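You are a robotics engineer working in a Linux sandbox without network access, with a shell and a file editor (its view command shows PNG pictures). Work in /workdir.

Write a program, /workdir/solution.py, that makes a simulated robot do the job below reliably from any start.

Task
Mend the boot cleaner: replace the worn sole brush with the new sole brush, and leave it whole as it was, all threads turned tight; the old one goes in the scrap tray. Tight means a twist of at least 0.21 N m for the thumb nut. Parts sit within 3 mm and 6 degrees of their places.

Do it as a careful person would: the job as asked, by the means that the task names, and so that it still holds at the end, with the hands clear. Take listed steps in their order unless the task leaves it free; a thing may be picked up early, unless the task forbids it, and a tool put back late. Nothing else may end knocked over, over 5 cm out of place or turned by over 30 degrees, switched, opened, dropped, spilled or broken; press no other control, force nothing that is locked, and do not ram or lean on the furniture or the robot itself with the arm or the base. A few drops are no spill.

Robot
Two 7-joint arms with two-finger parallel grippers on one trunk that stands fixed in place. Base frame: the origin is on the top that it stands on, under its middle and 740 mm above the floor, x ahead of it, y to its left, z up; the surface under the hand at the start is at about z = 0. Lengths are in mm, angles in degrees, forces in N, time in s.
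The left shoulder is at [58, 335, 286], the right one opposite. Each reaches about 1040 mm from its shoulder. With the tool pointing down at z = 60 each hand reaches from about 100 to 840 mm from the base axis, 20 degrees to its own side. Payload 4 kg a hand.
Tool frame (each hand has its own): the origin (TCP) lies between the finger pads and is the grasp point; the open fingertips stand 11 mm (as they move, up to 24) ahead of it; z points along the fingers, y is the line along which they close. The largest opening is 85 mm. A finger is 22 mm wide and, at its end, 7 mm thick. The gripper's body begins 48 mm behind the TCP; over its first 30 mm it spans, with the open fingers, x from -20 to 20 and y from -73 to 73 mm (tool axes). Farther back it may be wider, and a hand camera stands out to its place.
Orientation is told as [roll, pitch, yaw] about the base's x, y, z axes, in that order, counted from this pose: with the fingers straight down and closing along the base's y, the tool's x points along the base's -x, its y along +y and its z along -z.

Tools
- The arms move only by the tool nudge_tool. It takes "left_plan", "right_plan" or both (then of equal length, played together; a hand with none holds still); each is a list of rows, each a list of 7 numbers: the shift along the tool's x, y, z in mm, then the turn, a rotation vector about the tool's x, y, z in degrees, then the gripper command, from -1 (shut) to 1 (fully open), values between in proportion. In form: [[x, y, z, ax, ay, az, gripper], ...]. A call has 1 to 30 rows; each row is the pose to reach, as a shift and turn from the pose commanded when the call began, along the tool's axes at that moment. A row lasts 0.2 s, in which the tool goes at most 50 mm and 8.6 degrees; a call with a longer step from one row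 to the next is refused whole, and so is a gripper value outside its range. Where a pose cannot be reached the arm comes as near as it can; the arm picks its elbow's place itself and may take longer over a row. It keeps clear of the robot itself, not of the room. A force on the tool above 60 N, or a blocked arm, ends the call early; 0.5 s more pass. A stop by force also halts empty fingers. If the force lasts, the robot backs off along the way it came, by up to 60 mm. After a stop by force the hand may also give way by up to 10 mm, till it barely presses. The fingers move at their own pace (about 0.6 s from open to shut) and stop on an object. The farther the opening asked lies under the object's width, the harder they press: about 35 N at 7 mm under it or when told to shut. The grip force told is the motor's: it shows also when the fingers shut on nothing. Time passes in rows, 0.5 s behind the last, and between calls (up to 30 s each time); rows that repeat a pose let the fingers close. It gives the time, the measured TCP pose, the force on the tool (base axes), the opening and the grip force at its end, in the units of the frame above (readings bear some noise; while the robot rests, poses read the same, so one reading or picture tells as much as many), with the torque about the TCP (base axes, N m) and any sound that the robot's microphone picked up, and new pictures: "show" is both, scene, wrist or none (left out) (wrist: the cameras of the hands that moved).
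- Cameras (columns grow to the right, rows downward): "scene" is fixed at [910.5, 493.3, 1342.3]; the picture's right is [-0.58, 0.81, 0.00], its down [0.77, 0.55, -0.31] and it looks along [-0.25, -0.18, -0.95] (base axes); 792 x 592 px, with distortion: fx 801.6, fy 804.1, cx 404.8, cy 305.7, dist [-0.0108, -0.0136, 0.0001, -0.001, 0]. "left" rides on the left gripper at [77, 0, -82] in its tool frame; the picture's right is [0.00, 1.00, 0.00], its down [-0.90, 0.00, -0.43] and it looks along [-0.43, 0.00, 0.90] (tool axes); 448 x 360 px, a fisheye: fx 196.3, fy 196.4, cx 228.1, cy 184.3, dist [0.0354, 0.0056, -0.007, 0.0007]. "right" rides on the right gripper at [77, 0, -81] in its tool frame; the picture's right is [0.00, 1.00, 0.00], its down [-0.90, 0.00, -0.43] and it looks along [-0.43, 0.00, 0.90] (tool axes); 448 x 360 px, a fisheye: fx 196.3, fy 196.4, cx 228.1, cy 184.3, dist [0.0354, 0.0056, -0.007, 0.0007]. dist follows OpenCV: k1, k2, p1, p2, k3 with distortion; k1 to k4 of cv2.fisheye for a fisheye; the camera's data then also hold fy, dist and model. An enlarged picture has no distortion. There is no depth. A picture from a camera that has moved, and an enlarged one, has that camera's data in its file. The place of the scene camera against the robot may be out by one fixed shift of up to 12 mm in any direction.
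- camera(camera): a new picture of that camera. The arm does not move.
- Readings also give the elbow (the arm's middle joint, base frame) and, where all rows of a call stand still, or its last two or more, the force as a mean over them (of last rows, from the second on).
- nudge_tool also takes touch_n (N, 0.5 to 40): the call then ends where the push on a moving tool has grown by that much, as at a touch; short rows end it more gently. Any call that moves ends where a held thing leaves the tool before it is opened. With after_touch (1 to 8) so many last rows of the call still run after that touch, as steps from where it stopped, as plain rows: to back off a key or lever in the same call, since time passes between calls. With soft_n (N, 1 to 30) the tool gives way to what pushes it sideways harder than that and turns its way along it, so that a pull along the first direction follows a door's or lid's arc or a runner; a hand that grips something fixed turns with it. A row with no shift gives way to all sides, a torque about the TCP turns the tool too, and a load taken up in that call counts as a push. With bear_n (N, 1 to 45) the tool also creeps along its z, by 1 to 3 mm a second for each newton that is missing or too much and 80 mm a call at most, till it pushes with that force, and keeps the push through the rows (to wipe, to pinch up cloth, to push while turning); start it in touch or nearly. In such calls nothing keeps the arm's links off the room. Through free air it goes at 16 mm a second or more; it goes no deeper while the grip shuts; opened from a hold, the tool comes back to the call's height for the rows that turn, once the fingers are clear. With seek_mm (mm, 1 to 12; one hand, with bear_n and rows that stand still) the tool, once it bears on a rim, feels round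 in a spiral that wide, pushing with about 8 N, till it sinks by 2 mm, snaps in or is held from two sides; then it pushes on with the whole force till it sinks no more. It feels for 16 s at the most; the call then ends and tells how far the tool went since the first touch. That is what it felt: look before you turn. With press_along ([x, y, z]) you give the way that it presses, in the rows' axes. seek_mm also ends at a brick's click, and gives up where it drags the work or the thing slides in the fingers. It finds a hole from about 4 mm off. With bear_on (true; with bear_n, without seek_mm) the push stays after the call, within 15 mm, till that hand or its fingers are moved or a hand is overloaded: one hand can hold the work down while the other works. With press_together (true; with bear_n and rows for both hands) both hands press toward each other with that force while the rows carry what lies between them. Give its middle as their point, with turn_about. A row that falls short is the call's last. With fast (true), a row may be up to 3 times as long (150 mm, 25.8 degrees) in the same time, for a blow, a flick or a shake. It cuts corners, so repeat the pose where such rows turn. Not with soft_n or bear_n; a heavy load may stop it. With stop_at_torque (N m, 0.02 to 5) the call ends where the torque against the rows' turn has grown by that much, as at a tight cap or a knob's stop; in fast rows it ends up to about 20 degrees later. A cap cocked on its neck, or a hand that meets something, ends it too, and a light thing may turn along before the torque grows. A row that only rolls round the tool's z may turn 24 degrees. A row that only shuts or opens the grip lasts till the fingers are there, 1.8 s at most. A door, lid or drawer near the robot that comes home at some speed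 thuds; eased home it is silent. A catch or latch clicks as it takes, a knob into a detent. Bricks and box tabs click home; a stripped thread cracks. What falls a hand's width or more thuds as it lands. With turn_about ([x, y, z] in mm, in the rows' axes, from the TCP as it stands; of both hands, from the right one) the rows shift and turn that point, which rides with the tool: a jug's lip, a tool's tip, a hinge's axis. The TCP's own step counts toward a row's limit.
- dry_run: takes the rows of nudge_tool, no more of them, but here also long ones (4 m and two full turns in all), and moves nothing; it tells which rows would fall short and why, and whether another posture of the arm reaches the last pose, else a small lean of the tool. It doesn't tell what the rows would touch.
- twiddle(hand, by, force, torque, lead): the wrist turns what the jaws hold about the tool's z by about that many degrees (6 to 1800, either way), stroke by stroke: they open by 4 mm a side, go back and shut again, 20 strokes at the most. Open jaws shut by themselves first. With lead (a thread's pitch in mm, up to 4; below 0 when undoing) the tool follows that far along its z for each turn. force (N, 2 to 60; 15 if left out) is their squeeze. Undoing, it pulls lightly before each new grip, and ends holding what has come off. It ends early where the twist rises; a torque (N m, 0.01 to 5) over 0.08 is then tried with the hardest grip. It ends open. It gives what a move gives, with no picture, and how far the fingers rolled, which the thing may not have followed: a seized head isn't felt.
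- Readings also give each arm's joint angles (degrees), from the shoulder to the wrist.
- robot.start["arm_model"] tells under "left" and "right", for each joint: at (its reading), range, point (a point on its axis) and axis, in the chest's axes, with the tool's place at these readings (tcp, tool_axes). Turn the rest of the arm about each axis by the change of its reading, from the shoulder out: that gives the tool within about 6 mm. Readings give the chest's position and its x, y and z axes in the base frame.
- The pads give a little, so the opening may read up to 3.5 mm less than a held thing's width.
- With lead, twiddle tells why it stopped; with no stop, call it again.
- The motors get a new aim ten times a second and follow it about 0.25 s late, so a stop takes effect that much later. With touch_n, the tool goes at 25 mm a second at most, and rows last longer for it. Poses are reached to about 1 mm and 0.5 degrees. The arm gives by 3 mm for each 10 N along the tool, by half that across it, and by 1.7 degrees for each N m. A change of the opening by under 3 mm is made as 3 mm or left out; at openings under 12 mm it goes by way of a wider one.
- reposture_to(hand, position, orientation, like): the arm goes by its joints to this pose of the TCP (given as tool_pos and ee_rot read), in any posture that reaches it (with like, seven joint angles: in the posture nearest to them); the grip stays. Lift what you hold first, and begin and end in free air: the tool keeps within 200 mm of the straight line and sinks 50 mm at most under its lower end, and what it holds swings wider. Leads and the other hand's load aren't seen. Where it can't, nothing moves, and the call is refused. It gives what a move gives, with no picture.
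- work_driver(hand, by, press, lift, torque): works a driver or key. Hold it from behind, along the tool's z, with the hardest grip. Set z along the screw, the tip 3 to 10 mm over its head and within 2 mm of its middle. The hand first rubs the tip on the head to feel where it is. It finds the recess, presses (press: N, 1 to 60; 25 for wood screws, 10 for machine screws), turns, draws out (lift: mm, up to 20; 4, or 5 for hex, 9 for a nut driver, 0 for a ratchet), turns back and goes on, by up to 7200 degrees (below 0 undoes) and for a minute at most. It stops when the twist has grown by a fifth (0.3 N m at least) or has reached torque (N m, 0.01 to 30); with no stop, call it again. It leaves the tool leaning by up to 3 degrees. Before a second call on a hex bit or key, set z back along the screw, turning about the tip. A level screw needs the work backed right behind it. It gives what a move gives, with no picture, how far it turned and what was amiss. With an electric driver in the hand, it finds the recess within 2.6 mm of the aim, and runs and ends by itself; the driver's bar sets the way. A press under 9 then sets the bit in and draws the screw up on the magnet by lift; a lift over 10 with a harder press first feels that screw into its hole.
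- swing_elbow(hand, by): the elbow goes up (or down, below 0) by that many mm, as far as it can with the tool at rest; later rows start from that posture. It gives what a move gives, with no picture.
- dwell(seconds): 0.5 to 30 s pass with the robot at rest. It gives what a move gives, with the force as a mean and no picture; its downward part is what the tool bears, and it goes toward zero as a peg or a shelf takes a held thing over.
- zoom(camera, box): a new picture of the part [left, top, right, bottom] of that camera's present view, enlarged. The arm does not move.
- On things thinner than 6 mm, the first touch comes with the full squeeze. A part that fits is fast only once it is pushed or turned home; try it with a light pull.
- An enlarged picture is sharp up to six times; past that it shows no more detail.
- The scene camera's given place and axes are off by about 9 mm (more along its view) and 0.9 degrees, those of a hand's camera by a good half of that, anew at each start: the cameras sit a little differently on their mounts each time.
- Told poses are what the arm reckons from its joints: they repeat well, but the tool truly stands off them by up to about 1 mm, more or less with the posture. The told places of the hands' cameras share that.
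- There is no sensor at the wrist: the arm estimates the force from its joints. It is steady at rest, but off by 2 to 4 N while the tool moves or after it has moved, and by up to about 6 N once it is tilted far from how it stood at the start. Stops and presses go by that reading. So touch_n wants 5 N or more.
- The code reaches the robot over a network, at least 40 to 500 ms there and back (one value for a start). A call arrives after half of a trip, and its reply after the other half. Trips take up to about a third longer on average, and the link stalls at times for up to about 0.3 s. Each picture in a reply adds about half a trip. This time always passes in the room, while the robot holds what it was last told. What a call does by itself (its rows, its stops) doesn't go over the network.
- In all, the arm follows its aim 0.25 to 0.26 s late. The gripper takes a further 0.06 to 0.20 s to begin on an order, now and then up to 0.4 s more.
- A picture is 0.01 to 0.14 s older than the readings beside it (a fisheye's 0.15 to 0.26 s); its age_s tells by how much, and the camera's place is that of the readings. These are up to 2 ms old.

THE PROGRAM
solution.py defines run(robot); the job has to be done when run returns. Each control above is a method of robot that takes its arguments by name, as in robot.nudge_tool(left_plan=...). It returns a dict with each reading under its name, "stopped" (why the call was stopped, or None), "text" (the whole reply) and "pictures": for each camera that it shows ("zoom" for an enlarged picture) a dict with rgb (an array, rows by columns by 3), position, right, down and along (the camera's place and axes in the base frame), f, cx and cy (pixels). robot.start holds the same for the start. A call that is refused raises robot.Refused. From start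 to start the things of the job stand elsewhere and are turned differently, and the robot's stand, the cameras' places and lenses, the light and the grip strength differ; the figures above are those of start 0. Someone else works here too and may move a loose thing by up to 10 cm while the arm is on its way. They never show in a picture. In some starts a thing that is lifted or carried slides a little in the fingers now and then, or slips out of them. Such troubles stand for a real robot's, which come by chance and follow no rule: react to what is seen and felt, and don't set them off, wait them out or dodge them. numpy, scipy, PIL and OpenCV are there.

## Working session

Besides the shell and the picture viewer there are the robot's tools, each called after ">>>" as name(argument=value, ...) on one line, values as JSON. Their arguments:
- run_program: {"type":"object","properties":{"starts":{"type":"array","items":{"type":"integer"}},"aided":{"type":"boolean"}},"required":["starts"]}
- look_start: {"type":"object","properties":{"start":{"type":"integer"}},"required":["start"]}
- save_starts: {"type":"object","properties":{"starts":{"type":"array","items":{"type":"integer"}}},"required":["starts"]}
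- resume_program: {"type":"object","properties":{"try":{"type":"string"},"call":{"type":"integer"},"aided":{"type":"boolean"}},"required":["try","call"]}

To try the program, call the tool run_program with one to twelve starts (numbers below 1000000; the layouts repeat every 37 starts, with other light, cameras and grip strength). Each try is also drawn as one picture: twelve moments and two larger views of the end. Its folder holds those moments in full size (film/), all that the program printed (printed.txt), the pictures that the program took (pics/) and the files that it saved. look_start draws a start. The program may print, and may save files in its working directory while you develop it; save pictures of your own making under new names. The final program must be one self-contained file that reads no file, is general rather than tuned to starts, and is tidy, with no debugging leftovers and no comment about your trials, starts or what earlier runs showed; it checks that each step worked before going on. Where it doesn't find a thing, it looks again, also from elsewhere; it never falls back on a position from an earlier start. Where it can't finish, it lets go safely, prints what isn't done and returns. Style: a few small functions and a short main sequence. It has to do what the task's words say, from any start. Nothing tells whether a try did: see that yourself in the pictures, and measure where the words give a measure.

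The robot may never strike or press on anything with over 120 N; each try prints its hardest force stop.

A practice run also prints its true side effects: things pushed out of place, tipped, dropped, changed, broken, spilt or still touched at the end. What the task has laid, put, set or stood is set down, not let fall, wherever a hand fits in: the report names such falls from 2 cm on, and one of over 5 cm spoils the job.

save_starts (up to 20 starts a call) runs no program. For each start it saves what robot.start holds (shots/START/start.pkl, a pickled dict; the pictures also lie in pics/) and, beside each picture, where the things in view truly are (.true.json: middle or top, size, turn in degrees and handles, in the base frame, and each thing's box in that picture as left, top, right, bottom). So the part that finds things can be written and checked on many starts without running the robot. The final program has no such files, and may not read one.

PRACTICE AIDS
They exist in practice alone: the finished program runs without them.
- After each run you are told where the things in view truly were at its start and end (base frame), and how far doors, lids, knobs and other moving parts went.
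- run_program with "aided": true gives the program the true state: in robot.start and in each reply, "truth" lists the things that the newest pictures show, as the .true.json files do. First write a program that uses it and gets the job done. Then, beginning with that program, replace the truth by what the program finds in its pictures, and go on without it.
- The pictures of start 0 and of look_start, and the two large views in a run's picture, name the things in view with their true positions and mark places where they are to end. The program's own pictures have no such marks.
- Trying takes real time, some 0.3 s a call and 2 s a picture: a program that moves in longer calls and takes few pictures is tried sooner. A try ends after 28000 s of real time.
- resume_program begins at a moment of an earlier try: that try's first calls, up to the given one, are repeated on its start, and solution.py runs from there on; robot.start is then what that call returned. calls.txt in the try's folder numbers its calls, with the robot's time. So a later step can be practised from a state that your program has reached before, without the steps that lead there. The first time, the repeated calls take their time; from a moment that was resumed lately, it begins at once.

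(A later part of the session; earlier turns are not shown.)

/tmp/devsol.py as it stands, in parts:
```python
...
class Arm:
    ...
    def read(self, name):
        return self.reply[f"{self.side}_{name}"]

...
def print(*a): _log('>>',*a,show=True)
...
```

```bash
cd /workdir; cat src/e_arm.py src/f_job.py
```

```text
# ---------------------------------------------------------------- an arm

HAND_TO_TOOL = np.array([-1, 1, -1] * 2)
WRIST, SHOULDER, NEAREST, FARTHEST, MAX_ROLL = 309.5, 286.0, 250.0, 733.0, 140.0


class Arm:
    """Moves one hand, keeps the pose last commanded (aim) and takes that hand's pictures."""

    def __init__(self, robot, side):
        self.robot, self.side, self.foot = robot, side, FEET[side]
        self.reply, picture = robot.start, robot.start["pictures"][side]
        self.aim, self.opening = self.pose, 85.0
        self.lens, self.camera = picture, inv(self.pose) @ View(picture).told
        self.mount, self.calibrated, self.parked = np.eye(4), False, False
        self.load = self.hold = None

    def read(self, name):
        return self.reply[f"{self.side}_{name}"]

    @property
    def pose(self):
        return pose(*self.read("tool_pos"), *self.read("ee_rot")[::-1])

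    def polar(self, T):
        """Radius and azimuth about the foot, height, and the roll away from a camera that points outward."""
        out = T[:2, 3] - self.foot
        return np.array([norm(out), bearing(out), T[2, 3], wrap(yaw_of(T) - bearing(out) - 180)])

    def from_polar(self, radius, azimuth, z, roll):
        return pose(*self.foot, z, azimuth) @ pose(radius, yaw=180 + roll)

    def rolled(self, T, roll):
        return self.from_polar(*self.polar(T)[:3], roll)

    def strain(self, xy, z, yaw):
        """How awkward it is to work with an upright hand at these places; infinite where the arm cannot."""
        out, to_mast = xy - self.foot, MAST - self.foot
        radius, roll = norm(out, axis=-1), np.abs(wrap(yaw - bearing(out.T) - 180))
        low, high = (np.hypot(radius, level + WRIST - SHOULDER) for level in (z, min(z + 120, 205)))
        past_mast = norm(np.clip(out @ to_mast / radius ** 2, 0, 1)[..., None] * out - to_mast, axis=-1)
        able = (low > NEAREST) & (high < FARTHEST) & (roll < MAX_ROLL) & (past_mast > 85) & (xy[..., 0] > -30)
        strain = 0.15 * roll + np.maximum(0, 290 - low) + np.maximum(0, high - 690) + np.maximum(0, 140 - past_mast)
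        return np.where(able, strain, np.inf)

    def ceiling(self, T):
        """The greatest height that the hand reaches at this place."""
        return SHOULDER - WRIST + np.sqrt(max(FARTHEST ** 2 - self.polar(T)[0] ** 2, 0))

    def within_reach(self, T):
        """The pose, moved toward or away from the foot as far as the arm needs."""
        radius, azimuth, z, roll = self.polar(T)
        limits = np.sqrt(np.maximum(np.square([NEAREST + 8, FARTHEST - 8]) - (z + WRIST - SHOULDER) ** 2, 200 ** 2))
        return self.from_polar(np.clip(radius, *limits), azimuth, z, np.clip(roll, -MAX_ROLL, MAX_ROLL))

    def play(self, rows, **options):
        """Runs rows of (step from the aim, opening); tells whether the call was stopped."""
        plan = [[*map(float, d * HAND_TO_TOOL), float(min(opening / 42.5 - 1, 1))] for d, opening in rows]
        self.reply = self.robot.nudge_tool(**{f"{self.side}_plan": plan}, **options)
        self.aim, self.opening = self.aim @ step(rows[-1][0]), rows[-1][1]
        stopped, miss = bool(self.reply["stopped"]), step_between(self.aim, self.pose)
        if stopped or norm(miss) > 8:
            self.aim = self.pose
        if self.load and abs(self.read("opening") - self.load.shape.width) > 6:
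            part, self.load = self.load, None
            part.pose = self.pose @ self.hold
            raise Setback(f"the {part.name} slipped from the fingers")
        if norm(miss) > 8 and not (stopped and options):
            raise Setback(f"the {self.side} arm did not get where it was sent")
        return stopped

    def follow(self, poses, pace=45.0, **options):
        """Goes through the poses at pace mm a row at most; tells whether it was stopped."""
        rows = [self.aim]
        for T in poses:
            last, d = rows[-1], step_between(rows[-1], T)
            count = int(max(norm(d[:3]) / pace, norm(d[3:]) / 8)) + 1
            rows += [last @ step(d * (i + 1) / count) for i in range(count)]
        return any(self.play([(step_between(self.aim, T), self.opening) for T in rows[i:i + 21]], **options)
                   for i in range(1, len(rows), 21))

    def feel(self, T, force=6.0, pace=45.0):
        """Goes straight to T unless it touches something first; tells whether it did."""
        return self.follow([T], pace, touch_n=force)

    def set_opening(self, opening):
        self.play([(np.zeros(6), opening)])

    def arc(self, goal):
        """Upright poses on the way round the foot to the goal; the wrist stays off its stop."""
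        start, end = self.polar(self.aim), self.polar(goal)
        wrist = -np.sign(self.foot[1]) * self.read("joint angles")[6]
        start[3] = wrist + wrap(start[3] - wrist)
        change = end - start
        length = norm([change[0], np.radians(change[1]) * max(start[0], end[0]), change[2]])
        count = int(max(length / 42, abs(change[1] + change[3]) / 7.5)) + 1
        return [self.from_polar(*(start + change * i / count)) for i in range(count + 1)]

    def raise_elbow(self):
        """Swings the elbow back over the line from shoulder to hand when it has drifted aside."""
        aside = apply(inv(pose(*self.foot, 0, self.polar(self.aim)[1])), self.read("elbow"))[1]
        if abs(aside) > 100:
            self.reply = self.robot.swing_elbow(hand=self.side, by=200)

    def park(self, parked):
        """Raises the hand out of the other arm's way, or brings it back down."""
        ready = self.from_polar(360, 0, 480, 0)
        if parked != self.parked:
            self.follow(self.arc(ready) + [self.from_polar(330, 0, 660, 0) @ pose(pitch=40)] if parked else [ready])
            self.parked = parked

    def view(self, points=None):
        """A picture from the hand's camera, enlarged round the points if there are any."""
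        if points is None:
            picture = self.robot.camera(camera=self.side)["pictures"][self.side]
        else:
            whole = View(self.lens)
            whole.pose = self.pose @ self.camera @ self.mount
            pixels = np.clip(whole.project(points), [70, 30], [378, 330])
            middle, half = (pixels.max(0) + pixels.min(0)) / 2, np.maximum(np.ptp(pixels, axis=0) / 2 + 14, 38)
            box = np.clip(np.r_[middle - half, middle + half], 0, [448, 360] * 2)
            picture = self.robot.zoom(camera=self.side, box=[int(edge) for edge in box])["pictures"]["zoom"]
        view = View(picture, self.mount)
        view.solids = [(self.pose, box) for box in hand_blocks(self.read("opening"))]
        return view

# ---------------------------------------------------------------- the job

GOOD_MATCH, ATTEMPTS = 0.45, 8
STROKE, STROKE_ROWS, TIGHT = 252.0, 18, 0.3
NUDGES = [(0, 0), (0, 0), (1.5, 0), (-1.5, 0), (0, 1.5), (0, -1.5), (3, 0), (-3, 0)]


class Job:
    """What is known of the table and the things on it, and the steps of the work."""

    def __init__(self, robot):
        self.robot, self.table = robot, Table()
        self.arms, self.arm = [Arm(robot, side) for side in FEET], None
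        self.base, self.tray = Thing("base", BASE), Thing("scrap tray", TRAY)
        self.new = Thing("new sole brush", NEW_BRUSH, self.base, pose(z=14))
        self.worn = Thing("worn sole brush", WORN_BRUSH, self.base, pose(z=14), True)
        self.frame = Thing("keeper frame", FRAME, self.base, pose(z=30), True)
        ends = [pose(POST_X, yaw=180), pose(-POST_X)]
        self.sides = [Thing("side brush", SIDE_BRUSH, self.base, raised(end, 34), True) for end in ends]
        self.nuts = [Thing("thumb nut", NUT, self.base, raised(end, 109), True) for end in ends]
        self.things = [self.base, self.tray, self.new, self.worn, self.frame, *self.sides, *self.nuts]

    def solids(self, *but):
        if self.arm and self.arm.load:
            self.arm.load.pose = self.arm.pose @ self.arm.hold
        return TRUNK + [solid for thing in self.things if thing not in but for solid in thing.solids]

    # ------------------------------------------------------------ moving about

    def use(self, arm):
        """Makes this the working arm and parks the other."""
        for other in self.arms:
            if other is not arm and not other.parked:
                self.arm = other
                other.follow([at_height(other.aim, max(other.aim[2, 3], min(TALL + 50, other.ceiling(other.aim))))])
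                other.park(True)
        self.arm = arm
        arm.park(False)

    def travel(self, goal):
        """Takes the hand to the goal, or as low over it as is safe, clear of all that is known."""
        arm = self.arm
        heights = self.table.heights(self.solids(arm.load))
        points = underside(hand_blocks(arm.opening) + [CAMERA])
        if arm.load:
            points = np.r_[points, apply(arm.hold, underside(arm.load.shape.blocks))]
        path = arm.arc(goal)
        safe = [T[2, 3] + 12 - headroom(heights, apply(T, points)) for T in path]
        path = [at_height(T, min(max(T[2, 3], *safe), arm.ceiling(T))) for T in path]
        end = at_height(path[-1], min(max(goal[2, 3], safe[-1]), path[-1][2, 3]))
        arm.follow(path[:1] + path + path[-1:] + [end])
        arm.raise_elbow()

    # ------------------------------------------------------------ looking

    def view(self, thing, hand=None):
        """An enlarged view of the thing, from the hand pose if one is given."""
        if hand is not None:
            self.travel(self.arm.within_reach(hand))
        return self.arm.view(apply(thing.pose, thing.shape.corners))

    def spot_in(self, views, thing):
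        """Seeks the thing all over the table; tells whether it showed."""
        places = grid(span(450, slack_for(thing.shape)), span(680, slack_for(thing.shape)))
        places = places[relief(self.solids(thing))[cell_of(places + [530, 0])] == 0]
        T, score = max((search(view, thing.shape, pose(530), places) for view in views), key=lambda match: match[1])
        thing.pose = T if score > (0.25 if thing is self.base else 0.55) else None
        return thing.pose is not None

    def find(self, views, thing):
        """Seeks the thing in the views, then from lookouts of both hands."""
        lookouts = [(arm, azimuth) for arm in self.arms for azimuth in (-40, 0, 40)]
        while not self.spot_in(views, thing):
            if not lookouts:
                raise Unfinished(f"the {thing.name} is not to be seen")
            arm, azimuth = lookouts.pop(0)
            self.use(arm)
            self.travel(arm.from_polar(480, np.sign(arm.foot[1]) * min(azimuth, 10), 420, -2 * azimuth))
            views = [arm.view(), View(self.robot.camera(camera="scene")["pictures"]["scene"])]

    def survey(self):
        """Finds the things, charts the table and reserves a spot for each part that will come off."""
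        first = [View(picture) for picture in self.robot.start["pictures"].values()]
        self.find(first, self.base)
        arm, views = min(self.arms, key=lambda arm: abs(arm.polar(self.base.pose)[0] - 470)), []
        self.use(arm)
        for roll in np.sign(arm.polar(arm.aim)[3] or 1) * np.array([115, 0, -115]):
            self.travel(arm.within_reach(arm.rolled(at_height(self.base.pose, 400), roll)))
            views.append(arm.view())
        self.base.pose = search(views[1], BASE, self.base.pose, square(60, 14))[0]
        self.table.chart(views, self.solids())
        self.calibrate()
        for view in views:
            view.pose = view.told @ arm.mount
        for thing in (self.tray, self.new):
            if not self.spot_in(views, thing):
                self.find(first, thing)
        self.table.chart(views, self.solids())
        for part in (self.frame, *self.sides, *self.nuts):
            part.spot = self.free_spot(part, [[self.plan(part, None, [arm])[:2]] for arm in self.arms])

    def calibrate(self):
        """Learns how the working hand's camera sits from views of the base."""
        arm, views = self.arm, []
        turn = np.sign(arm.polar(arm.aim)[3] or 1)
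        for roll, x, y, z in ((115, 40, 0, 380), (115, 0, -50, 220), (0, 0, 50, 220), (-115, 70, 0, 220)):
            views.append(self.view(self.base, arm.rolled(at_height(self.base.pose, z), turn * roll) @ pose(x, y)))
        arm.mount, self.base.pose, error = calibrate(views, self.base.pose, self.solids(self.base))
        if error > 1:
            raise Unfinished("the views of the cleaner do not agree")
        arm.calibrated = True

    def fit(self, views, thing, freedom=FLAT):
        """Refines the thing's pose if it shows close to where it is expected; tells whether it does."""
        turns = [0] if thing.shape.round else span(4, 2)
        T, _ = best_match(views[0], thing.shape, thing.pose, square(8, 1.5), turns, 2)
        T, share = refine(views, thing.shape, T, freedom, self.solids(thing))
        if share > GOOD_MATCH:
            thing.pose = T
        return share > GOOD_MATCH

    def locate(self, thing, hand, shifts=(0,)):
        """Measures the thing from the hand pose, shifted sideways; seeks it farther off if it has moved."""
        for reach, roll in ((0, 0), (130, 0), (130, 90), (220, -90), (300, 0)):
            if reach:
                before = thing.pose
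                self.travel(self.arm.within_reach(self.arm.rolled(raised(before, 140 + reach), roll)))
                places = square(reach, slack_for(thing.shape))
                others = [other for other in self.things if other is thing or other.seated and thing is self.base]
                places = places[relief(self.solids(*others))[cell_of(places + before[:2, 3])] < before[2, 3] + 5]
                T = search(self.arm.view(), thing.shape, before, places)[0]
                thing.pose = min((T @ turn for turn in thing.shape.turns), key=lambda T: norm(step_between(before, T)[3:]))
                hand = pose(*(thing.pose - before)[:3, 3]) @ hand
            if self.fit([self.view(thing, hand @ pose(y=y)) for y in shifts], thing):
                return
            if reach:
                thing.pose = before
        raise Unfinished(f"the {thing.name} is not to be found")

    def measure_hold(self):
        """Measures how the load sits in the fingers."""
        arm, part = self.arm, self.arm.load
        others = self.solids(part)
        view = self.view(part)
        T, _ = best_match(view, part.shape, part.pose, span(12, 1)[:, None] * arm.pose[:2, 0], [0], 1.5)
        T, share = refine([view], part.shape, T, FLAT, others)
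        if share > GOOD_MATCH:
            arm.hold = inv(arm.pose) @ T

    # ------------------------------------------------------------ planning

    def cost(self, arm, part, hand, heights):
        """How awkward this pose of the hand is; infinite where the arm cannot take it."""
        fingers = underside(hand_blocks(part.shape.width + 12) + [CAMERA])
        squeeze = max(0, -headroom(heights, apply(hand, fingers)))
        return 10 * squeeze + arm.strain(hand[:2, 3], hand[2, 3], yaw_of(hand))

    def plan(self, part, goal=None, arms=None):
        """The best arm, grip and turn of the goal for taking the part there; no arm if none reaches both."""
        heights = self.table.heights(self.solids(*(t for t in self.things if t is part or t is self.tray or t.seated)), 0)
        best, least = (None, None, None), np.inf
        for arm in arms or self.arms:
            for grip in [inv(arm.hold)] if arm.load else part.shape.grips:
                start = 0 if arm.load else self.cost(arm, part, levelled(part.pose) @ grip, heights)
                start += 60 * (arm is not self.arm) + 0.5 * norm(grip[:2, 3])
                for turn in part.shape.turns if start < least else []:
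                    total = start + (0 if goal is None else self.cost(arm, part, goal @ turn @ grip, heights))
                    if total < least:
                        best, least = (arm, grip, turn), total
        return best

    def free_spot(self, part, teams):
        """A roomy place near the cleaner where all of one team, each an arm with its grip, can stand the part."""
        solids = self.solids(part)
        for other in self.things:
            for T in (other.spot, None if other.seated else other.pose):
                if T is not None and other is not part and other.shape.width:
                    solids += [(T, box) for box in other.shape.blocks + [block(40, other.shape.width + 70, 0, 1)]]
        room, heights = self.table.room(solids), self.table.heights(solids)
        places = CORNER + CELL * np.argwhere(self.table.firm & (room > 20))[::2]
        shifts = np.c_[places, np.zeros(len(places))][:, None]
        hand = underside(hand_blocks(part.shape.width + 24) + [CAMERA], 25)
        best, most = None, -np.inf
        for turn, team in product([pose(yaw=yaw) for yaw in range(0, 360, 15)], teams):
            if any(arm is None for arm, _ in team):
                continue
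            margin = room[cell_of(shifts + apply(turn, underside(part.shape.blocks)))].min(1)
            score = np.where(margin > 8, np.minimum(margin, 45), -np.inf)
            score -= 0.06 * norm(places - self.base.pose[:2, 3], axis=1)
            for arm, grip in team:
                H = turn @ grip
                score -= 0.2 * arm.strain(places + H[:2, 3], H[2, 3], yaw_of(H)) + 15 * (arm is not self.arm)
                score[headroom(heights, shifts + apply(H, hand)) < -1] = -np.inf
            if score.max(initial=most) > most:
                best, most = pose(*places[score.argmax()]) @ turn, score.max()
        if best is None:
            raise Unfinished(f"there is no room to put the {part.name} down")
        return best

    # ------------------------------------------------------------ handling

    def clear_height(self, part, T):
        """How far a part at T has to rise to be free of the posts or the tray's rim."""
        if apart(T, self.base.pose) < POST_X + 20:
            return POST_TOP + 8 - T[2, 3]
        return 40 if apart(T, self.tray.pose) < 60 else 15

    def pick(self, part, grip):
        arm, shape = self.arm, part.shape
        arm.opening = min(shape.width + 24, 85)
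        over = levelled(part.pose) @ grip
        self.locate(self.base if part.seated else part, raised(over, 130 if shape.length > 100 else 70))
        hand = levelled(part.pose) @ grip
        self.travel(raised(hand, 10))
        if arm.feel(hand):
            arm.follow([raised(arm.aim, 30)])
            raise Setback(f"the fingers met something on their way to the {part.name}")
        arm.set_opening(shape.width - 12)
        if abs(arm.read("opening") - shape.width) > 4:
            self.let_go(shape)
            raise Setback(f"the fingers missed the {part.name}")
        seated, rise = part.seated, self.clear_height(part, part.pose)
        arm.load, arm.hold = part, inv(grip)
        if arm.feel(raised(hand, 8), 7, pace=2) or arm.feel(raised(hand, rise), 12):
            arm.feel(hand, 12)
            self.let_go(shape)
            part.pose = hand @ inv(grip)
            part.seated = seated
            raise Setback(f"the {part.name} does not come free")

    def let_go(self, shape):
        self.arm.load = None
        self.arm.set_opening(min(shape.width + 18, 85))
        self.arm.follow([raised(self.arm.aim, 30)], 20)

    def place(self, part, support, seat, nudge):
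        """Lowers the load to its seat on the support (or on the table) and lets go once it rests there."""
        arm = self.arm
        goal = (support.pose if support else pose()) @ seat
        rise = self.clear_height(part, goal)
        over = raised(levelled(goal @ inv(arm.hold)), rise + 10)
        if support:
            self.locate(support, over, (100, -100) if support is self.base else (80,))
            goal = support.pose @ seat
        self.travel(raised(levelled(goal @ inv(arm.hold)), rise))
        self.measure_hold()
        hand = goal @ inv(arm.hold) @ pose(*nudge)
        arm.follow([raised(hand, max(rise, arm.aim[2, 3] - hand[2, 3]))])
        touched = arm.feel(raised(hand, 4)) or arm.feel(raised(hand, -5), pace=1.5)
        if not touched or arm.pose[2, 3] - hand[2, 3] > 2.5:
            arm.feel(raised(hand, rise), 15)
            raise Setback(f"the {part.name} did not come down on its place")
        self.let_go(part.shape)
        part.pose, part.seated = goal, support is self.base

    def move(self, part, support, seat):
        """Takes the part to its seat on the support (or on the table), by way of the table if no arm reaches both."""
        for nudge in NUDGES:
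            try:
                goal = (support.pose if support else pose()) @ seat
                arm, grip, turn = self.plan(part, goal, [self.arm] if self.arm.load else None)
                if arm is None:
                    self.hand_over(part, goal)
                    continue
                self.use(arm)
                if not arm.calibrated:
                    self.calibrate()
                if not arm.load:
                    self.pick(part, grip)
                return self.place(part, support, seat @ turn, nudge)
            except Setback as setback:
                print(f"{setback}; trying again")
        raise Unfinished(f"the {part.name} could not be put in its place")

    def hand_over(self, part, goal):
        """Stands the part where the arm that reaches the goal can take it."""
        giver = self.plan(part, None, [self.arm] if self.arm.load else None)
        start, part.pose = (part.pose, part.seated), goal
        taker = self.plan(part)
        part.pose, part.seated = start
        if giver[0] is None or taker[0] is None:
            raise Unfinished(f"the {part.name} is out of reach")
        spot = self.free_spot(part, [[giver[:2], (taker[0], giver[1])]])
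        self.move(part, None, spot)

    # ------------------------------------------------------------ the nuts

    def reach_nut(self, nut, roll):
        """Puts open fingers round the nut on its post, with the wrist rolled for a stroke."""
        arm = self.plan(nut)[0]
        if arm is None:
            raise Unfinished("a thumb nut is out of reach")
        self.use(arm)
        if not arm.calibrated:
            self.calibrate()
        arm.opening = NUT.width + 14
        self.locate(self.base, arm.rolled(raised(nut.pose, 100), 0))
        hand = arm.rolled(nut.pose @ NUT.grips[0], roll)
        self.travel(raised(hand, 10))
        if arm.feel(hand):
            raise Setback("the fingers met something on their way to the thumb nut")

    def stroke(self, nut, turn, press=0.0):
        """Turns the nut by turn degrees, following its thread, and rolls the open hand back; tells whether it bound."""
        arm, start, rise = self.arm, self.arm.aim, PITCH * turn / 360
        share = np.linspace(0, 1, STROKE_ROWS + 1)
        rows = [(np.array([0, 0, rise * s - press * (s > 0), 0, 0, turn * s]), NUT.width - 12) for s in share]
        bound = arm.play(rows, **({"stop_at_torque": 0.15} if turn < 0 else {}))
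        if abs(arm.read("opening") - NUT.width) > 4:
            raise Setback("the thumb nut is not between the fingers")
        if bound:
            arm.set_opening(NUT.width + 14)
            return True
        arm.play([(np.array([0, 0, press * (s > 0), 0, 0, -turn * s]), NUT.width + 14) for s in share])
        arm.aim, nut.seat = raised(start, rise), raised(nut.seat, rise)
        return False

    def undo(self, nut):
        self.reach_nut(nut, -STROKE / 2)
        while nut.seat[2, 3] < THREAD_START + 0.5:
            self.stroke(nut, STROKE)
        nut.seat = at_height(nut.seat, THREAD_START)
        self.let_go(NUT)

    def tighten(self, nut):
        self.reach_nut(nut, STROKE / 2)
        while nut.seat[2, 3] > 109 + 1.5 and not self.stroke(nut, -STROKE, press=1.0):
            pass
        arm = self.arm
        arm.follow(arm.arc(arm.rolled(arm.aim, 0)))
        for _ in range(3):
            arm.reply = self.robot.twiddle(hand=arm.side, by=720, torque=TIGHT, lead=PITCH)
            arm.aim = arm.pose
            if "twist" in arm.reply["text"]:
                break
        self.let_go(NUT)


def run(robot):
    job = Job(robot)
    try:
        job.survey()
        for nut in job.nuts:
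            job.undo(nut)
            job.move(nut, None, nut.spot)
        for part in (*job.sides, job.frame):
            job.move(part, None, part.spot)
        job.move(job.worn, job.tray, pose(z=4))
        for part in (job.new, job.frame, *job.sides[::-1]):
            job.move(part, job.base, part.seat)
        for nut in job.nuts[::-1]:
            job.move(nut, job.base, nut.seat)
            job.tighten(nut)
    except Unfinished as reason:
        print(f"Not done: {reason}.")
```

```bash
cd /workdir; cat dev/build.py dev/hook.py dev/replay.py dev/lg.sh; cat /tmp/t6.py; ls runs dev
```

```text
"""build.py [final] [stop=N] [at=N] [tape files...] [extra=file]"""
import sys,glob
src=''.join(open(f).read().rstrip('\n')+'\n\n' for f in sorted(glob.glob('/workdir/src/[a-z]_*.py'))).rstrip('\n')+'\n'
def dev(args=[]):
    o=dict(a.split('=') for a in args if '=' in a)
    return src+f"\n_STOP={o.get('stop',99999)};_AT={o.get('at',0)};_TAPES={['/workdir/runs/'+a+'/tape.pkl' for a in args if '=' not in a]}\n"+(open(o['extra']).read() if 'extra' in o else '')+open('/workdir/dev/hook.py').read()
if __name__=='__main__':
    open('/workdir/solution.py','w').write(src if 'final' in sys.argv else dev(sys.argv[1:]))

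# ======== development hooks ========
import pickle as _pk, os as _os, sys as _sys, time as _time, traceback as _tb, glob as _glob
np.set_printoptions(precision=1, suppress=True, linewidth=220)
_LOG=[]; _LIVE=[True]
def _log(*a,show=False):
    s=' '.join(map(str,a)); _LOG.append(s)
    if show and _LIVE[0]: _print(s)
_print=print
def print(*a): _log('>>',*a,show=True)
def _brief(T): return np.r_[T[:3,3],yaw_of(T),Rotation.from_matrix(T[:3,:3]).as_euler('xyz',degrees=True)[[1,0]]]
def _pack(r):
    r=dict(r); r['pictures']={k:{**p,'rgb':cv2.imencode('.png',p['rgb'])[1]} for k,p in (r.get('pictures') or {}).items()}; return r
def _unpack(r):
    r=dict(r); r['pictures']={k:{**p,'rgb':cv2.imdecode(p['rgb'],1)} for k,p in r['pictures'].items()}; return r
class _End(BaseException): pass
class _Robot:
    def __init__(s,robot,tape):
        s.robot,s.tape,s.rec=robot,tape,[]; s.Refused=robot.Refused if robot else RuntimeError
        s.start=_unpack(tape[0][2]) if tape else robot.start; s.rec.append(('start',{},_pack(s.start))); s.last=s.start; s.truth=[]
        _LIVE[0]=not tape
    def __getattr__(s,name):
        def f(**kw):
            n=len(s.rec)
            if n<len(s.tape):
                if s.tape[n][0]!=name: _log('TAPE MISMATCH',n,name,s.tape[n][0],show=True); raise _End()
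                r=_unpack(s.tape[n][2]); s.rec.append(s.tape[n])
            else:
                if s.robot is None or n>_STOP: raise _End()
                _LIVE[0]=True
                r=getattr(s.robot,name)(**kw); s.rec.append((name,kw,_pack(r)))
            s.last=r if 'time' in r else s.last; s.truth=r.get('truth') or s.truth
            side=kw.get('hand') or ('left' if 'left_plan' in kw else 'right' if 'right_plan' in kw else None)
            if side:
                g=lambda k:np.array(r[f'{side}_{k}']); q=g('joint angles')
                extra=[x[:260] for x in r['text'].split('\n') if not x.startswith(('left_','right_','chest','time')) and 'joints allow' not in x]
                opt={k:v for k,v in kw.items() if 'plan' not in k and k!='hand'}
                _log(f"  #{n} {side[0]} {name if name!='nudge_tool' else len(kw[side+'_plan'])} {opt or ''} t{r['time']} p{g('tool_pos')} r{g('ee_rot')} F{g('ft_force')} Tz{g('torque')[2]} o{g('opening')}/{g('grip_force')} q3,7 {q[2]:.0f},{q[6]:.0f}",extra or '')
            else: _log(f'  #{n} {name} {kw}')
            return r
        return f
_FITS=[]
def _wrap(cls,name,fmt):
    old=getattr(cls,name)
    def f(self,*a,**k):
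        _log(f'{name}',fmt(self,*a,**k) if fmt else ''); return old(self,*a,**k)
    setattr(cls,name,f)
for _n in ('pick','place','move','undo','tighten','locate','hand_over','find'):
    if hasattr(Job,_n): _wrap(Job,_n,lambda s,*a,**k:' '.join(x.name for x in a if isinstance(x,Thing)))
_NAMES={id(v):k for k,v in list(globals().items()) if isinstance(v,Shape)}
_refine=refine
def refine(views,shape,T,freedom,solids,*a,**k):
    R,share=_refine(views,shape,T,freedom,solids,*a,**k); n=len(_R[0].rec)-1
    _FITS.append((n,views,shape,T,R,solids,share))
    _log(f'    fit#{n} {_NAMES[id(shape)]} {_brief(R)} d{step_between(T,R)} share {share:.2f}'); return R,share
_calibrate=calibrate
def calibrate(*a):
    m,T,e=_calibrate(*a); _log('    calib',np.round(step_between(np.eye(4),m),2).tolist(),_brief(T),f'{e:.2f}'); return m,T,e
_mh=Job.measure_hold
def _measure_hold(s,*a):
    h=s.arm.hold; r=_mh(s,*a); _log('    hold change',step_between(np.eye(4),s.arm.hold@inv(h)),'now',_brief(s.arm.hold)); return r
Job.measure_hold=_measure_hold
_R=[None]; _J=[None]; _init=Job.__init__
def _ji(s,r): _init(s,r); _J[0]=s
Job.__init__=_ji
_run=run
def run(robot,tape=None):
    if tape is None:
        tape=[]
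        if robot.start['time']>0:
            for f in _TAPES:
                t=_pk.load(open(f,'rb'))
                k=[i for i,x in enumerate(t) if abs(x[2]['time']-robot.start['time'])<.051 and np.allclose(x[2]['left_tool_pos']+x[2]['right_tool_pos'],robot.start['left_tool_pos']+robot.start['right_tool_pos'],atol=.3)]
                if k: tape=t[:(_AT if _AT else k[0])+1]; break
            else: _print('no tape'); return
    r=_R[0]=_Robot(robot,tape); t0=_time.process_time()
    try: _run(r)
    except _End: pass
    except Exception: _log(_tb.format_exc(),show=True)
    finally:
        _log(f'calls {len(r.rec)-1} time {r.last["time"]} cpu {_time.process_time()-t0:.0f}',show=True)
        if robot is not None:
            _pk.dump(r.rec,open('tape.pkl','wb')); open('log.txt','w').write('\n'.join(_LOG)+'\n')
"""exec me; replay(run_dir) runs the present source on a recorded tape."""
import sys,pickle,glob,time
sys.path.insert(0,'/workdir/dev')
from mont import mont
import build
open('/tmp/devsol.py','w').write(build.dev())
exec(compile(build.dev(),'/tmp/devsol.py','exec'))
def tape_of(d): return pickle.load(open(f'/workdir/runs/{d}/tape.pkl','rb'))
def replay(d,upto=None):
    _LOG.clear(); _FITS.clear(); run(None,tape_of(d)[:upto]); return _J[0]
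def draw(view,items,solids=[],k=1.5):
    im=cv2.resize(view.lens['rgb'][:,:,::-1].copy(),None,fx=k,fy=k,interpolation=cv2.INTER_CUBIC)
    for shape,T in items:
        for o in shape.outlines:
            P=apply(T,o.silhouette(apply(inv(T),view.pose[:3,3]))); h=hidden(view.pose[:3,3],P,solids+view.solids+[(T,b) for b in shape.blocks])
            for u,hh in zip(view.project(P),h):
                if np.abs(u).max()<5000: cv2.circle(im,tuple(np.round(((u+.5)*k-.5)*16).astype(int)),20,(255,120,0) if hh else (255,0,255),-1,cv2.LINE_AA,4)
    return im
def show_fits(sel,out='/tmp/m.png',cols=4,size=448):
    ims,names=[],[]
    for n,views,shape,T,R,solids,share in _FITS:
        if sel(n,_NAMES[id(shape)]):
            for v in views: ims.append(draw(v,[(shape,R)],solids)); names.append(f'#{n} {_NAMES[id(shape)]} {share:.2f}')
    mont(ims,out,cols,size,names)
def chart(job):
    im=np.zeros((*CELLS,3),np.uint8); im[job.table.bare]=(150,150,150); im[job.table.tall]=(0,0,200)
    im[relief(job.solids())>0]=(0,160,0)
    im[relief([(t.spot,b) for t in job.things if t.spot is not None for b in t.shape.blocks])>0]=(0,220,255)
    return im[::-1,::-1].copy()
#!/bin/bash
# lg.sh run from to : log lines between calls
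awk -v a=$2 -v b=$3 '/^  #/{n=substr($1,2)+0} n>=a&&n<=b' /workdir/runs/$1/log.txt | grep -v '^  #[0-9]* zoom' | sed -e "s/'touch_n': //; s/The call was stopped//; s/  */ /g; s/\[ /[/g" | cut -c1-${4:-170}
exec(open('/workdir/dev/replay.py').read())
ims,names=[],[]
for d in sys.argv[1:]:
    replay(d); k=0
    for n,views,shape,T,R,solids,share in _FITS:
        if shape is FRAME and k<3:
            k+=1; ims.append(draw(views[0],[(shape,R)],solids)); names.append(f'{d} #{n} {share:.2f}')
mont(ims,'/tmp/m.png',3,560,names)
dev:
build.py
cam.py
hook.py
lg.sh
lib0.py
lib1.py
mont.py
off.py
replay.py

runs:
002_start0
003_start0
004_start0
005_start0
007_start0
008_start0
008_start37
009_start0
009_start1
009_start13
009_start14
009_start17
009_start18
009_start2
009_start22
009_start4
009_start7
009_start8
009_start9
010_start0
010_start1
010_start18
010_start2
010_start37
010_start9
```

```bash
cd /workdir; grep -n "keeper\|^>>" runs/010_start2/log.txt | head -50; ls runs/010_start2 runs/010_start2/film; ls runs/010_start2/pics | wc -l
```

```text
177:move keeper frame
178:pick keeper frame
189:place keeper frame
269:move keeper frame base
270:pick keeper frame
271:locate keeper frame
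280:place keeper frame base
294:>> the keeper frame did not come down on its place; trying again
295:place keeper frame base
309:>> the keeper frame did not come down on its place; trying again
310:place keeper frame base
324:>> the keeper frame did not come down on its place; trying again
325:place keeper frame base
339:>> the keeper frame did not come down on its place; trying again
340:place keeper frame base
354:>> the keeper frame did not come down on its place; trying again
355:place keeper frame base
369:>> the keeper frame did not come down on its place; trying again
370:place keeper frame base
384:>> the keeper frame did not come down on its place; trying again
385:place keeper frame base
399:>> the keeper frame did not come down on its place; trying again
400:>> Not done: the keeper frame could not be put in its place.
runs/010_start2:
calls.txt
film
film.png
log.txt
pics
printed.txt
solution.py
tape.pkl

runs/010_start2/film:
00_0s.png
01_29s.png
02_54s.png
03_94s.png
04_122s.png
05_167s.png
06_212s.png
07_268s.png
08_339s.png
09_445s.png
10_553s.png
11_654s.png
116
```

```bash
cd /workdir; dev/lg.sh 010_start2 195 225 200; python3 - <<'E'
import json,glob
f=sorted(glob.glob('/workdir/shots/2/pics/*scene*.true.json'))
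print(f)
print(open(f[0]).read()[:3000])
E
```

```text
 #195 r 3 {6.0} t542.1 p[530. 57.7 43.1] r[-0.1 -0.3 -150.2] F[2.4 1.4 -0.7] Tz-0.12 o50.0/43.9 q3,7 17,1 
 #196 r 7 {6.0} t544.1 p[530.4 57.7 40.1] r[0.1 0. -150.2] F[0.6 0. -0.9] Tz-0.08 o50.0/43.9 q3,7 17,1 ["stopped in row 6 (right hand): the force on the tool changed by as much as was asked; the comma
 #197 r 1 t545.3 p[529.7 57.5 40.3] r[0. 0. -150.2] F[1.8 -0.1 -1. ] Tz-0.14 o68.0/0.0 q3,7 17,1 
 #198 r 2 t546.5 p[530.6 56.4 70. ] r[0.1 0.1 -150.2] F[1.1 -0.8 -1.5] Tz-0.1 o68.0/0.0 q3,7 17,0 
move keeper frame base
pick keeper frame
locate keeper frame
 #199 r 9 t549.0 p[634.5 -66.2 154.5] r[-0.2 0. -150.3] F[0.6 1.7 -1.3] Tz-0.17 o85.3/0.0 q3,7 17,13 
 fit#200 FRAME [633.3 -68.3 0. 30.3 0. 0. ] d[-0.3 -0.2 0. 0. 0. 0.3] share 0.54
 #201 r 7 t551.6 p[632.9 -69.4 46.3] r[-0.2 -0.2 -149.7] F[2.1 -0.8 -0.7] Tz-0.2 o85.3/0.0 q3,7 16,15 
 #202 r 1 {6.0} t553.2 p[632.6 -69.4 24.4] r[-0.2 -0.2 -149.7] F[0.2 0.3 0. ] Tz-0.02 o85.3/0.0 q3,7 16,16 
 #203 r 1 t555.4 p[632.9 -69.1 25. ] r[-0.2 -0.1 -149.8] F[1.5 0.5 4.1] Tz-0.04 o72.1/43.6 q3,7 16,16 
 #204 r 5 {7} t557.9 p[633.3 -68.6 32.9] r[-0.2 -0.1 -149.7] F[3.2 1.4 -2.4] Tz-0.1 o72.1/43.8 q3,7 16,15 
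 #205 r 1 {12} t558.9 p[632.3 -69.5 40.2] r[-0.2 -0.1 -149.7] F[0.7 -0.8 -3. ] Tz-0.18 o72.1/43.6 q3,7 16,15 
place keeper frame base
locate base
 #206 r 8 t561.2 p[592.8 -23.8 166.3] r[-0.2 0. -150.2] F[2.8 0.4 -2.2] Tz-0.12 o72.1/43.4 q3,7 17,8 
 #208 r 9 t564.2 p[493.8 150.2 166.4] r[-0.2 0. -150.2] F[1.2 1. -2.2] Tz-0.16 o72.1/43.7 q3,7 17,-11 
 fit#209 BASE [543.2 64.6 0. 29.9 0. -0. ] d[-0.8 -1. 0. -0. -0. -0.1] share 0.82
 #210 r 7 t566.8 p[543.3 63.6 159.9] r[-0.2 0. -150.2] F[2.3 1.3 -1.4] Tz0.0 o72.1/43.6 q3,7 17,-2 
 fit#211 FRAME [539.7 60.7 134.9 30.3 -0. 0.2] d[-1.6 -0.9 0. 0. -0. 0.5] share 0.41
 hold change [0. 0. 0. 0. 0. 0.] now [-0. -0. -25. -180. 0. 0.]
 #212 r 1 t568.2 p[543.3 63.5 160.5] r[-0.2 0. -150.2] F[2.4 1.1 -1.4] Tz0.01 o72.1/43.6 q3,7 17,-2 
 #213 r 3 {6.0} t569.9 p[543.4 63.5 148.4] r[-0.2 0.1 -150.2] F[1.9 1.3 -0.6] Tz-0.23 o72.1/43.6 q3,7 18,-1 ["stopped in row 1 (right hand): the force on the tool changed by as much as was asked; the 
 #214 r 1 {15} t571.0 p[542.4 64.6 155.9] r[-0.2 -0.1 -150.2] F[1.6 -0.7 -0.9] Tz-0.21 o72.1/43.9 q3,7 18,-1 
>> the keeper frame did not come down on its place; trying again
place keeper frame base
locate base
 #215 r 7 t573.1 p[593. -22.8 165.8] r[-0.2 0. -150.2] F[1.1 0. -2.4] Tz-0.17 o72.1/43.5 q3,7 17,8 
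 #217 r 9 t576.0 p[493.3 151.6 165.6] r[-0.2 0. -150.2] F[0.1 -0.2 -1.9] Tz-0.19 o72.1/43.3 q3,7 18,-11 
 fit#218 BASE [542.7 64.5 0. 29.8 0. -0. ] d[0.8 -0.5 0. -0. -0. -0.1] share 0.83
 #219 r 7 t578.6 p[543. 64.4 160.2] r[-0.2 0. -150.2] F[-1. 0.1 -1.3] Tz-0.16 o72.1/43.6 q3,7 18,-1 
 fit#220 FRAME [539.5 61.8 135.2 30.2 -0. 0.2] d[-1.3 -0.6 0. 0. -0. 0.4] share 0.43
 hold change [0. 0. 0. 0. 0. 0.] now [-0. -0. -25. -180. 0. 0.]
 #221 r 1 t580.0 p[542.9 64.6 160.3] r[-0.2 0. -150.2] F[-1. 0. -1.3] Tz-0.18 o72.1/44.0 q3,7 18,-1 
 #222 r 3 {6.0} t581.8 p[542.4 64.5 148.7] r[-0.2 0. -150.2] F[1.3 1.5 -2.2] Tz0.0 o72.1/43.7 q3,7 17,-1 ["stopped in row 1 (right hand): the force on the tool changed by as much as was asked; the com
 #223 r 1 {15} t582.8 p[542.7 64.8 155. ] r[0.4 -0.1 -150.2] F[0.6 -0.5 -1.7] Tz-0.19 o72.1/44.1 q3,7 18,-2 
>> the keeper frame did not come down on its place; trying again
place keeper frame base
locate base
 #224 r 7 t584.9 p[592.5 -22.1 166. ] r[0.3 -0.1 -150.2] F[1.1 1.2 -2.5] Tz-0.17 o72.1/43.5 q3,7 17,7 
['/workdir/shots/2/pics/000_scene.true.json']
{"time_s": 0.0, "things": [{"name": "boot cleaner base", "centre": [544.0, 64.0, 62.0], "size": [270.0, 140.0, 123.0], "yaw": -150.0, "tilt": 0, "foot_top_z": [0.0, 123.0], "box": [299, 237, 363, 356]}, {"name": "keeper frame", "centre": [544.0, 64.0, 42.0], "size": [244.0, 72.0, 24.0], "yaw": -150.0, "tilt": 0, "foot_top_z": [30.0, 54.0], "box": [311, 239, 346, 350]}, {"name": "new sole brush", "centre": [278.0, 220.0, 20.0], "size": [170.0, 50.0, 40.0], "yaw": 176.0, "tilt": 0, "foot_top_z": [0.0, 40.0], "box": [417, 209, 466, 264]}, {"name": "side brush", "centre": [620.0, 108.0, 71.0], "size": [54.0, 50.0, 75.0], "yaw": -150.0, "tilt": 0, "foot_top_z": [34.0, 109.0], "box": [311, 318, 341,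 346]}, {"name": "side brush", "centre": [467.0, 20.0, 71.0], "size": [54.0, 50.0, 75.0], "yaw": 30.0, "tilt": 0, "foot_top_z": [34.0, 109.0], "box": [311, 233, 340, 264]}, {"name": "thumb nut", "centre": [631.0, 114.0, 117.0], "size": [30.0, 30.0, 16.0], "yaw": -150.0, "tilt": 0, "foot_top_z": [109.0, 125.0], "box": [316, 329, 331, 344]}, {"name": "thumb nut", "centre": [457.0, 14.0, 117.0], "size": [30.0, 30.0, 16.0], "yaw": -150.0, "tilt": 0, "foot_top_z": [109.0, 125.0], "box": [315, 232, 330, 247]}, {"name": "worn sole brush", "centre": [544.0, 64.0, 34.0], "size": [170.0, 50.0, 40.0], "yaw": -150.0, "tilt": 0, "foot_top_z": [14.0, 54.0], "box": [318, 263, 340, 326]}, {"name": "scrap", "top": [780.0, 275.0, 4.0], "size": [214.0, 104.0], "yaw": 180.0}, {"name": "leaflet", "centre": [350.0, -246.0, 133.0], "size": [420.0, 193.0, 265.0], "yaw": 166.0, "tilt": 0, "foot_top_z": [0.0, 265.0], "box": [109, 14, 348, 254]}]}
```

```bash
cd /workdir; ls runs/010_start2/pics | sed -n 1,200p | tr '\n' ' '; cat dev/mont.py; grep -n "^ *17[0-9]\|^ *15[0-9]" runs/010_start2/calls.txt | head -5; dev/lg.sh 010_start2 120 142 200
```

```text
000_left.json 000_left.png 000_right.json 000_right.png 000_scene.json 000_scene.png 010_left.json 010_left.png 013_left.json 013_left.png 016_left.json 016_left.png 018_zoom.json 018_zoom.png 022_zoom.json 022_zoom.png 025_zoom.json 025_zoom.png 028_zoom.json 028_zoom.png 032_zoom.json 032_zoom.png 074_zoom.json 074_zoom.png 082_zoom.json 082_zoom.png 091_zoom.json 091_zoom.png 126_zoom.json 126_zoom.png 134_zoom.json 134_zoom.png 142_zoom.json 142_zoom.png 150_zoom.json 150_zoom.png 159_zoom.json 159_zoom.png 167_zoom.json 167_zoom.png 176_zoom.json 176_zoom.png 184_zoom.json 184_zoom.png 192_zoom.json 192_zoom.png 200_zoom.json 200_zoom.png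 202_zoom.json 202_zoom.png 214_zoom.json 214_zoom.png 216_zoom.json 216_zoom.png 218_zoom.json 218_zoom.png 220_zoom.json 220_zoom.png 222_zoom.json 222_zoom.png 230_zoom.json 230_zoom.png 232_zoom.json 232_zoom.png 234_zoom.json 234_zoom.png 241_zoom.json 241_zoom.png 249_zoom.json 249_zoom.png 251_zoom.json 251_zoom.png 253_zoom.json 253_zoom.png 258_zoom.json 258_zoom.png 260_zoom.json 260_zoom.png 262_zoom.json 262_zoom.png 268_zoom.json 268_zoom.png 270_zoom.json 270_zoom.png 272_zoom.json 272_zoom.png 277_zoom.json 277_zoom.png 279_zoom.json 279_zoom.png 281_zoom.json 281_zoom.png 286_zoom.json 286_zoom.png 288_zoom.json 288_zoom.png 291_zoom.json 291_zoom.png 296_zoom.json 296_zoom.png 298_zoom.json 298_zoom.png 300_zoom.json 300_zoom.png 305_zoom.json 305_zoom.png 307_zoom.json 307_zoom.png 309_zoom.json 309_zoom.png 314_zoom.json 314_zoom.png 317_zoom.json 317_zoom.png 319_zoom.json 319_zoom.png import sys,cv2,numpy as np,pickle
def load(f):
    if f.endswith('.pkl'): return pickle.load(open(f,'rb'))['rgb'][:,:,::-1].copy()
    return cv2.imread(f)
def mont(ims,out,cols=3,size=448,names=None):
    t=[]
    for i,im in enumerate(ims):
        s=size/max(im.shape[:2]); im=cv2.resize(im,None,fx=s,fy=s,interpolation=cv2.INTER_CUBIC if s>1 else cv2.INTER_AREA)
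        c=np.zeros((size,size,3),np.uint8); c[:im.shape[0],:im.shape[1]]=im[:size,:size]
        if names: cv2.putText(c,names[i],(3,14),0,.5,(0,255,255),1)
        t.append(c)
    while len(t)%cols: t.append(np.zeros_like(t[0]))
    cv2.imwrite(out,np.vstack([np.hstack(t[j:j+cols]) for j in range(0,len(t),cols)]))
if __name__=='__main__':
    out,cols,size,*fs=sys.argv[1:]
    mont([load(f) for f in fs],out,int(cols),int(size),[f.split('/')[-1][:-4] for f in fs])
150:150 450.7 s nudge_tool
151:151 452.0 s nudge_tool
152:152 454.6 s nudge_tool
153:153 456.8 s swing_elbow
154:154 457.0 s zoom
 #120 l 2 t395.8 p[474.9 194.7 97.2] r[0.2 -0.1 165. ] F[-1. -1.1 -0.1] Tz-0.04 o68.3/0.0 q3,7 -145,26 
move side brush
pick side brush
locate base
 #121 l 11 t398.7 p[454. 14.4 170. ] r[0. 0.2 -150.4] F[-1.7 0.3 -0.9] Tz0.18 o74.5/0.1 q3,7 -132,-40 
 #122 l swing_elbow {'by': 200} t400.6 p[454. 14.4 169.9] r[0. 0.2 -150.4] F[-2.7 -0.9 -0.3] Tz0.0 o74.5/0.1 q3,7 -157,-54 ['left hand out of reach, approached as far as the arm can: row 1']
 fit#123 BASE [544.2 64.1 0. 29.5 0. 0. ] d[-0.6 -0.4 -0. -0. 0. -0.1] share 0.90
 #124 l 6 t402.9 p[456.6 15.3 136.3] r[0. 0.2 -150.4] F[-2.1 -0.9 -0.3] Tz0.19 o74.5/0.1 q3,7 -150,-48 
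 #125 l 1 {6.0} t405.1 p[457. 15.6 99.8] r[0. 0.2 -150.4] F[-3.8 -1.3 -1.4] Tz0.12 o74.5/0.2 q3,7 -151,-46 
 #126 l 1 t406.4 p[457.1 15.2 99.8] r[0.1 0.2 -150.4] F[-2.5 -2.7 -1.3] Tz0.18 o50.0/43.5 q3,7 -151,-46 
 #127 l 5 {7} t408.2 p[456.8 15.2 107.9] r[0.1 0.2 -150.4] F[-1.7 0. -1.8] Tz0.17 o50.0/43.5 q3,7 -150,-46 
 #128 l 2 {12} t412.5 p[456.4 15.6 197.2] r[0. 0.2 -150.4] F[-3. -1.2 -2.9] Tz0.08 o50.0/44.0 q3,7 -148,-50 
place side brush
 #129 l 13 t415.9 p[575.4 250.7 81.1] r[0. 0.2 -164.8] F[-0.5 0.9 -1.9] Tz-0.01 o50.0/43.7 q3,7 -144,3 
 #130 l swing_elbow {'by': 200} t418.0 p[575. 250.3 81.6] r[0. 0.2 -164.9] F[-2.6 -0.5 -1.3] Tz0.2 o50.0/44.2 q3,7 -175,-18 ['left hand out of reach, approached as far as the arm can: row 1']
 fit#131 SIDE_BRUSH [571.8 249.1 15.6 14.7 -0.2 0. ] d[-1.6 -0.3 0. -0. 0. -0.4] share 0.38
 hold change [0. 0. 0. 0. 0. 0.] now [-0. -0. -66. -180. 0. 0.]
 #132 l 1 t419.3 p[574.9 250.2 81.5] r[0. 0.2 -164.9] F[-2.6 -0.5 -1.3] Tz0.21 o50.0/43.9 q3,7 -175,-18 
 #133 l 1 {6.0} t420.5 p[574.6 250.1 70.6] r[0. 0.1 -164.9] F[-2.4 -1.3 -1.4] Tz0.21 o50.0/43.6 q3,7 -174,-17 
 #134 l 7 {6.0} t422.8 p[575.7 250.9 66. ] r[0. 0.2 -164.8] F[-2.6 -1.1 -0.9] Tz0.2 o50.0/43.9 q3,7 -164,-9 ["stopped in row 7 (left hand): the force on the tool changed by as much as was asked; the c
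 #135 l 1 t423.9 p[574.9 250.4 65.9] r[0. 0.2 -164.8] F[-1.5 -1.1 -1.2] Tz0.14 o68.3/0.1 q3,7 -164,-9 
 #136 l 2 t425.1 p[575. 250.6 95.5] r[0.1 0.3 -164.9] F[-1.2 -0.1 0.2] Tz0.17 o68.3/0.0 q3,7 -156,-5 
move keeper frame
pick keeper frame
locate base
 #137 l 10 t427.8 p[542.6 63.8 184.8] r[0. 0.1 -151. ] F[-1.2 -1.3 0.5] Tz0.11 o85.3/0.1 q3,7 -139,-36 
 #138 l swing_elbow {'by': 200} t429.9 p[542.8 64.1 184.8] r[0. 0.1 -151. ] F[-2.3 -1.7 -0.2] Tz0.15 o85.3/0.0 q3,7 -171,-51 ['left hand out of reach, approached as far as the arm can: row 1']
 fit#139 BASE [544.1 64. 0. 29.6 0. 0. ] d[-0.1 -0. 0. -0. 0. 0.1] share 0.91
 #140 l 7 t432.5 p[543. 63.5 77. ] r[0.1 0. -150.5] F[-1.8 -2.5 0.4] Tz0.21 o85.3/0.0 q3,7 -152,-38 
 #141 l 1 {6.0} t434.2 p[542.7 63.1 55.2] r[0.1 0. -150.5] F[0.5 -2.5 0.4] Tz0.13 o85.3/0.1 q3,7 -150,-35 
 #142 l 1 t435.4 p[542.8 63.4 55.2] r[0.1 0. -150.5] F[0.2 -1.8 0.4] Tz0.09 o72.1/43.6 q3,7 -150,-35 
```

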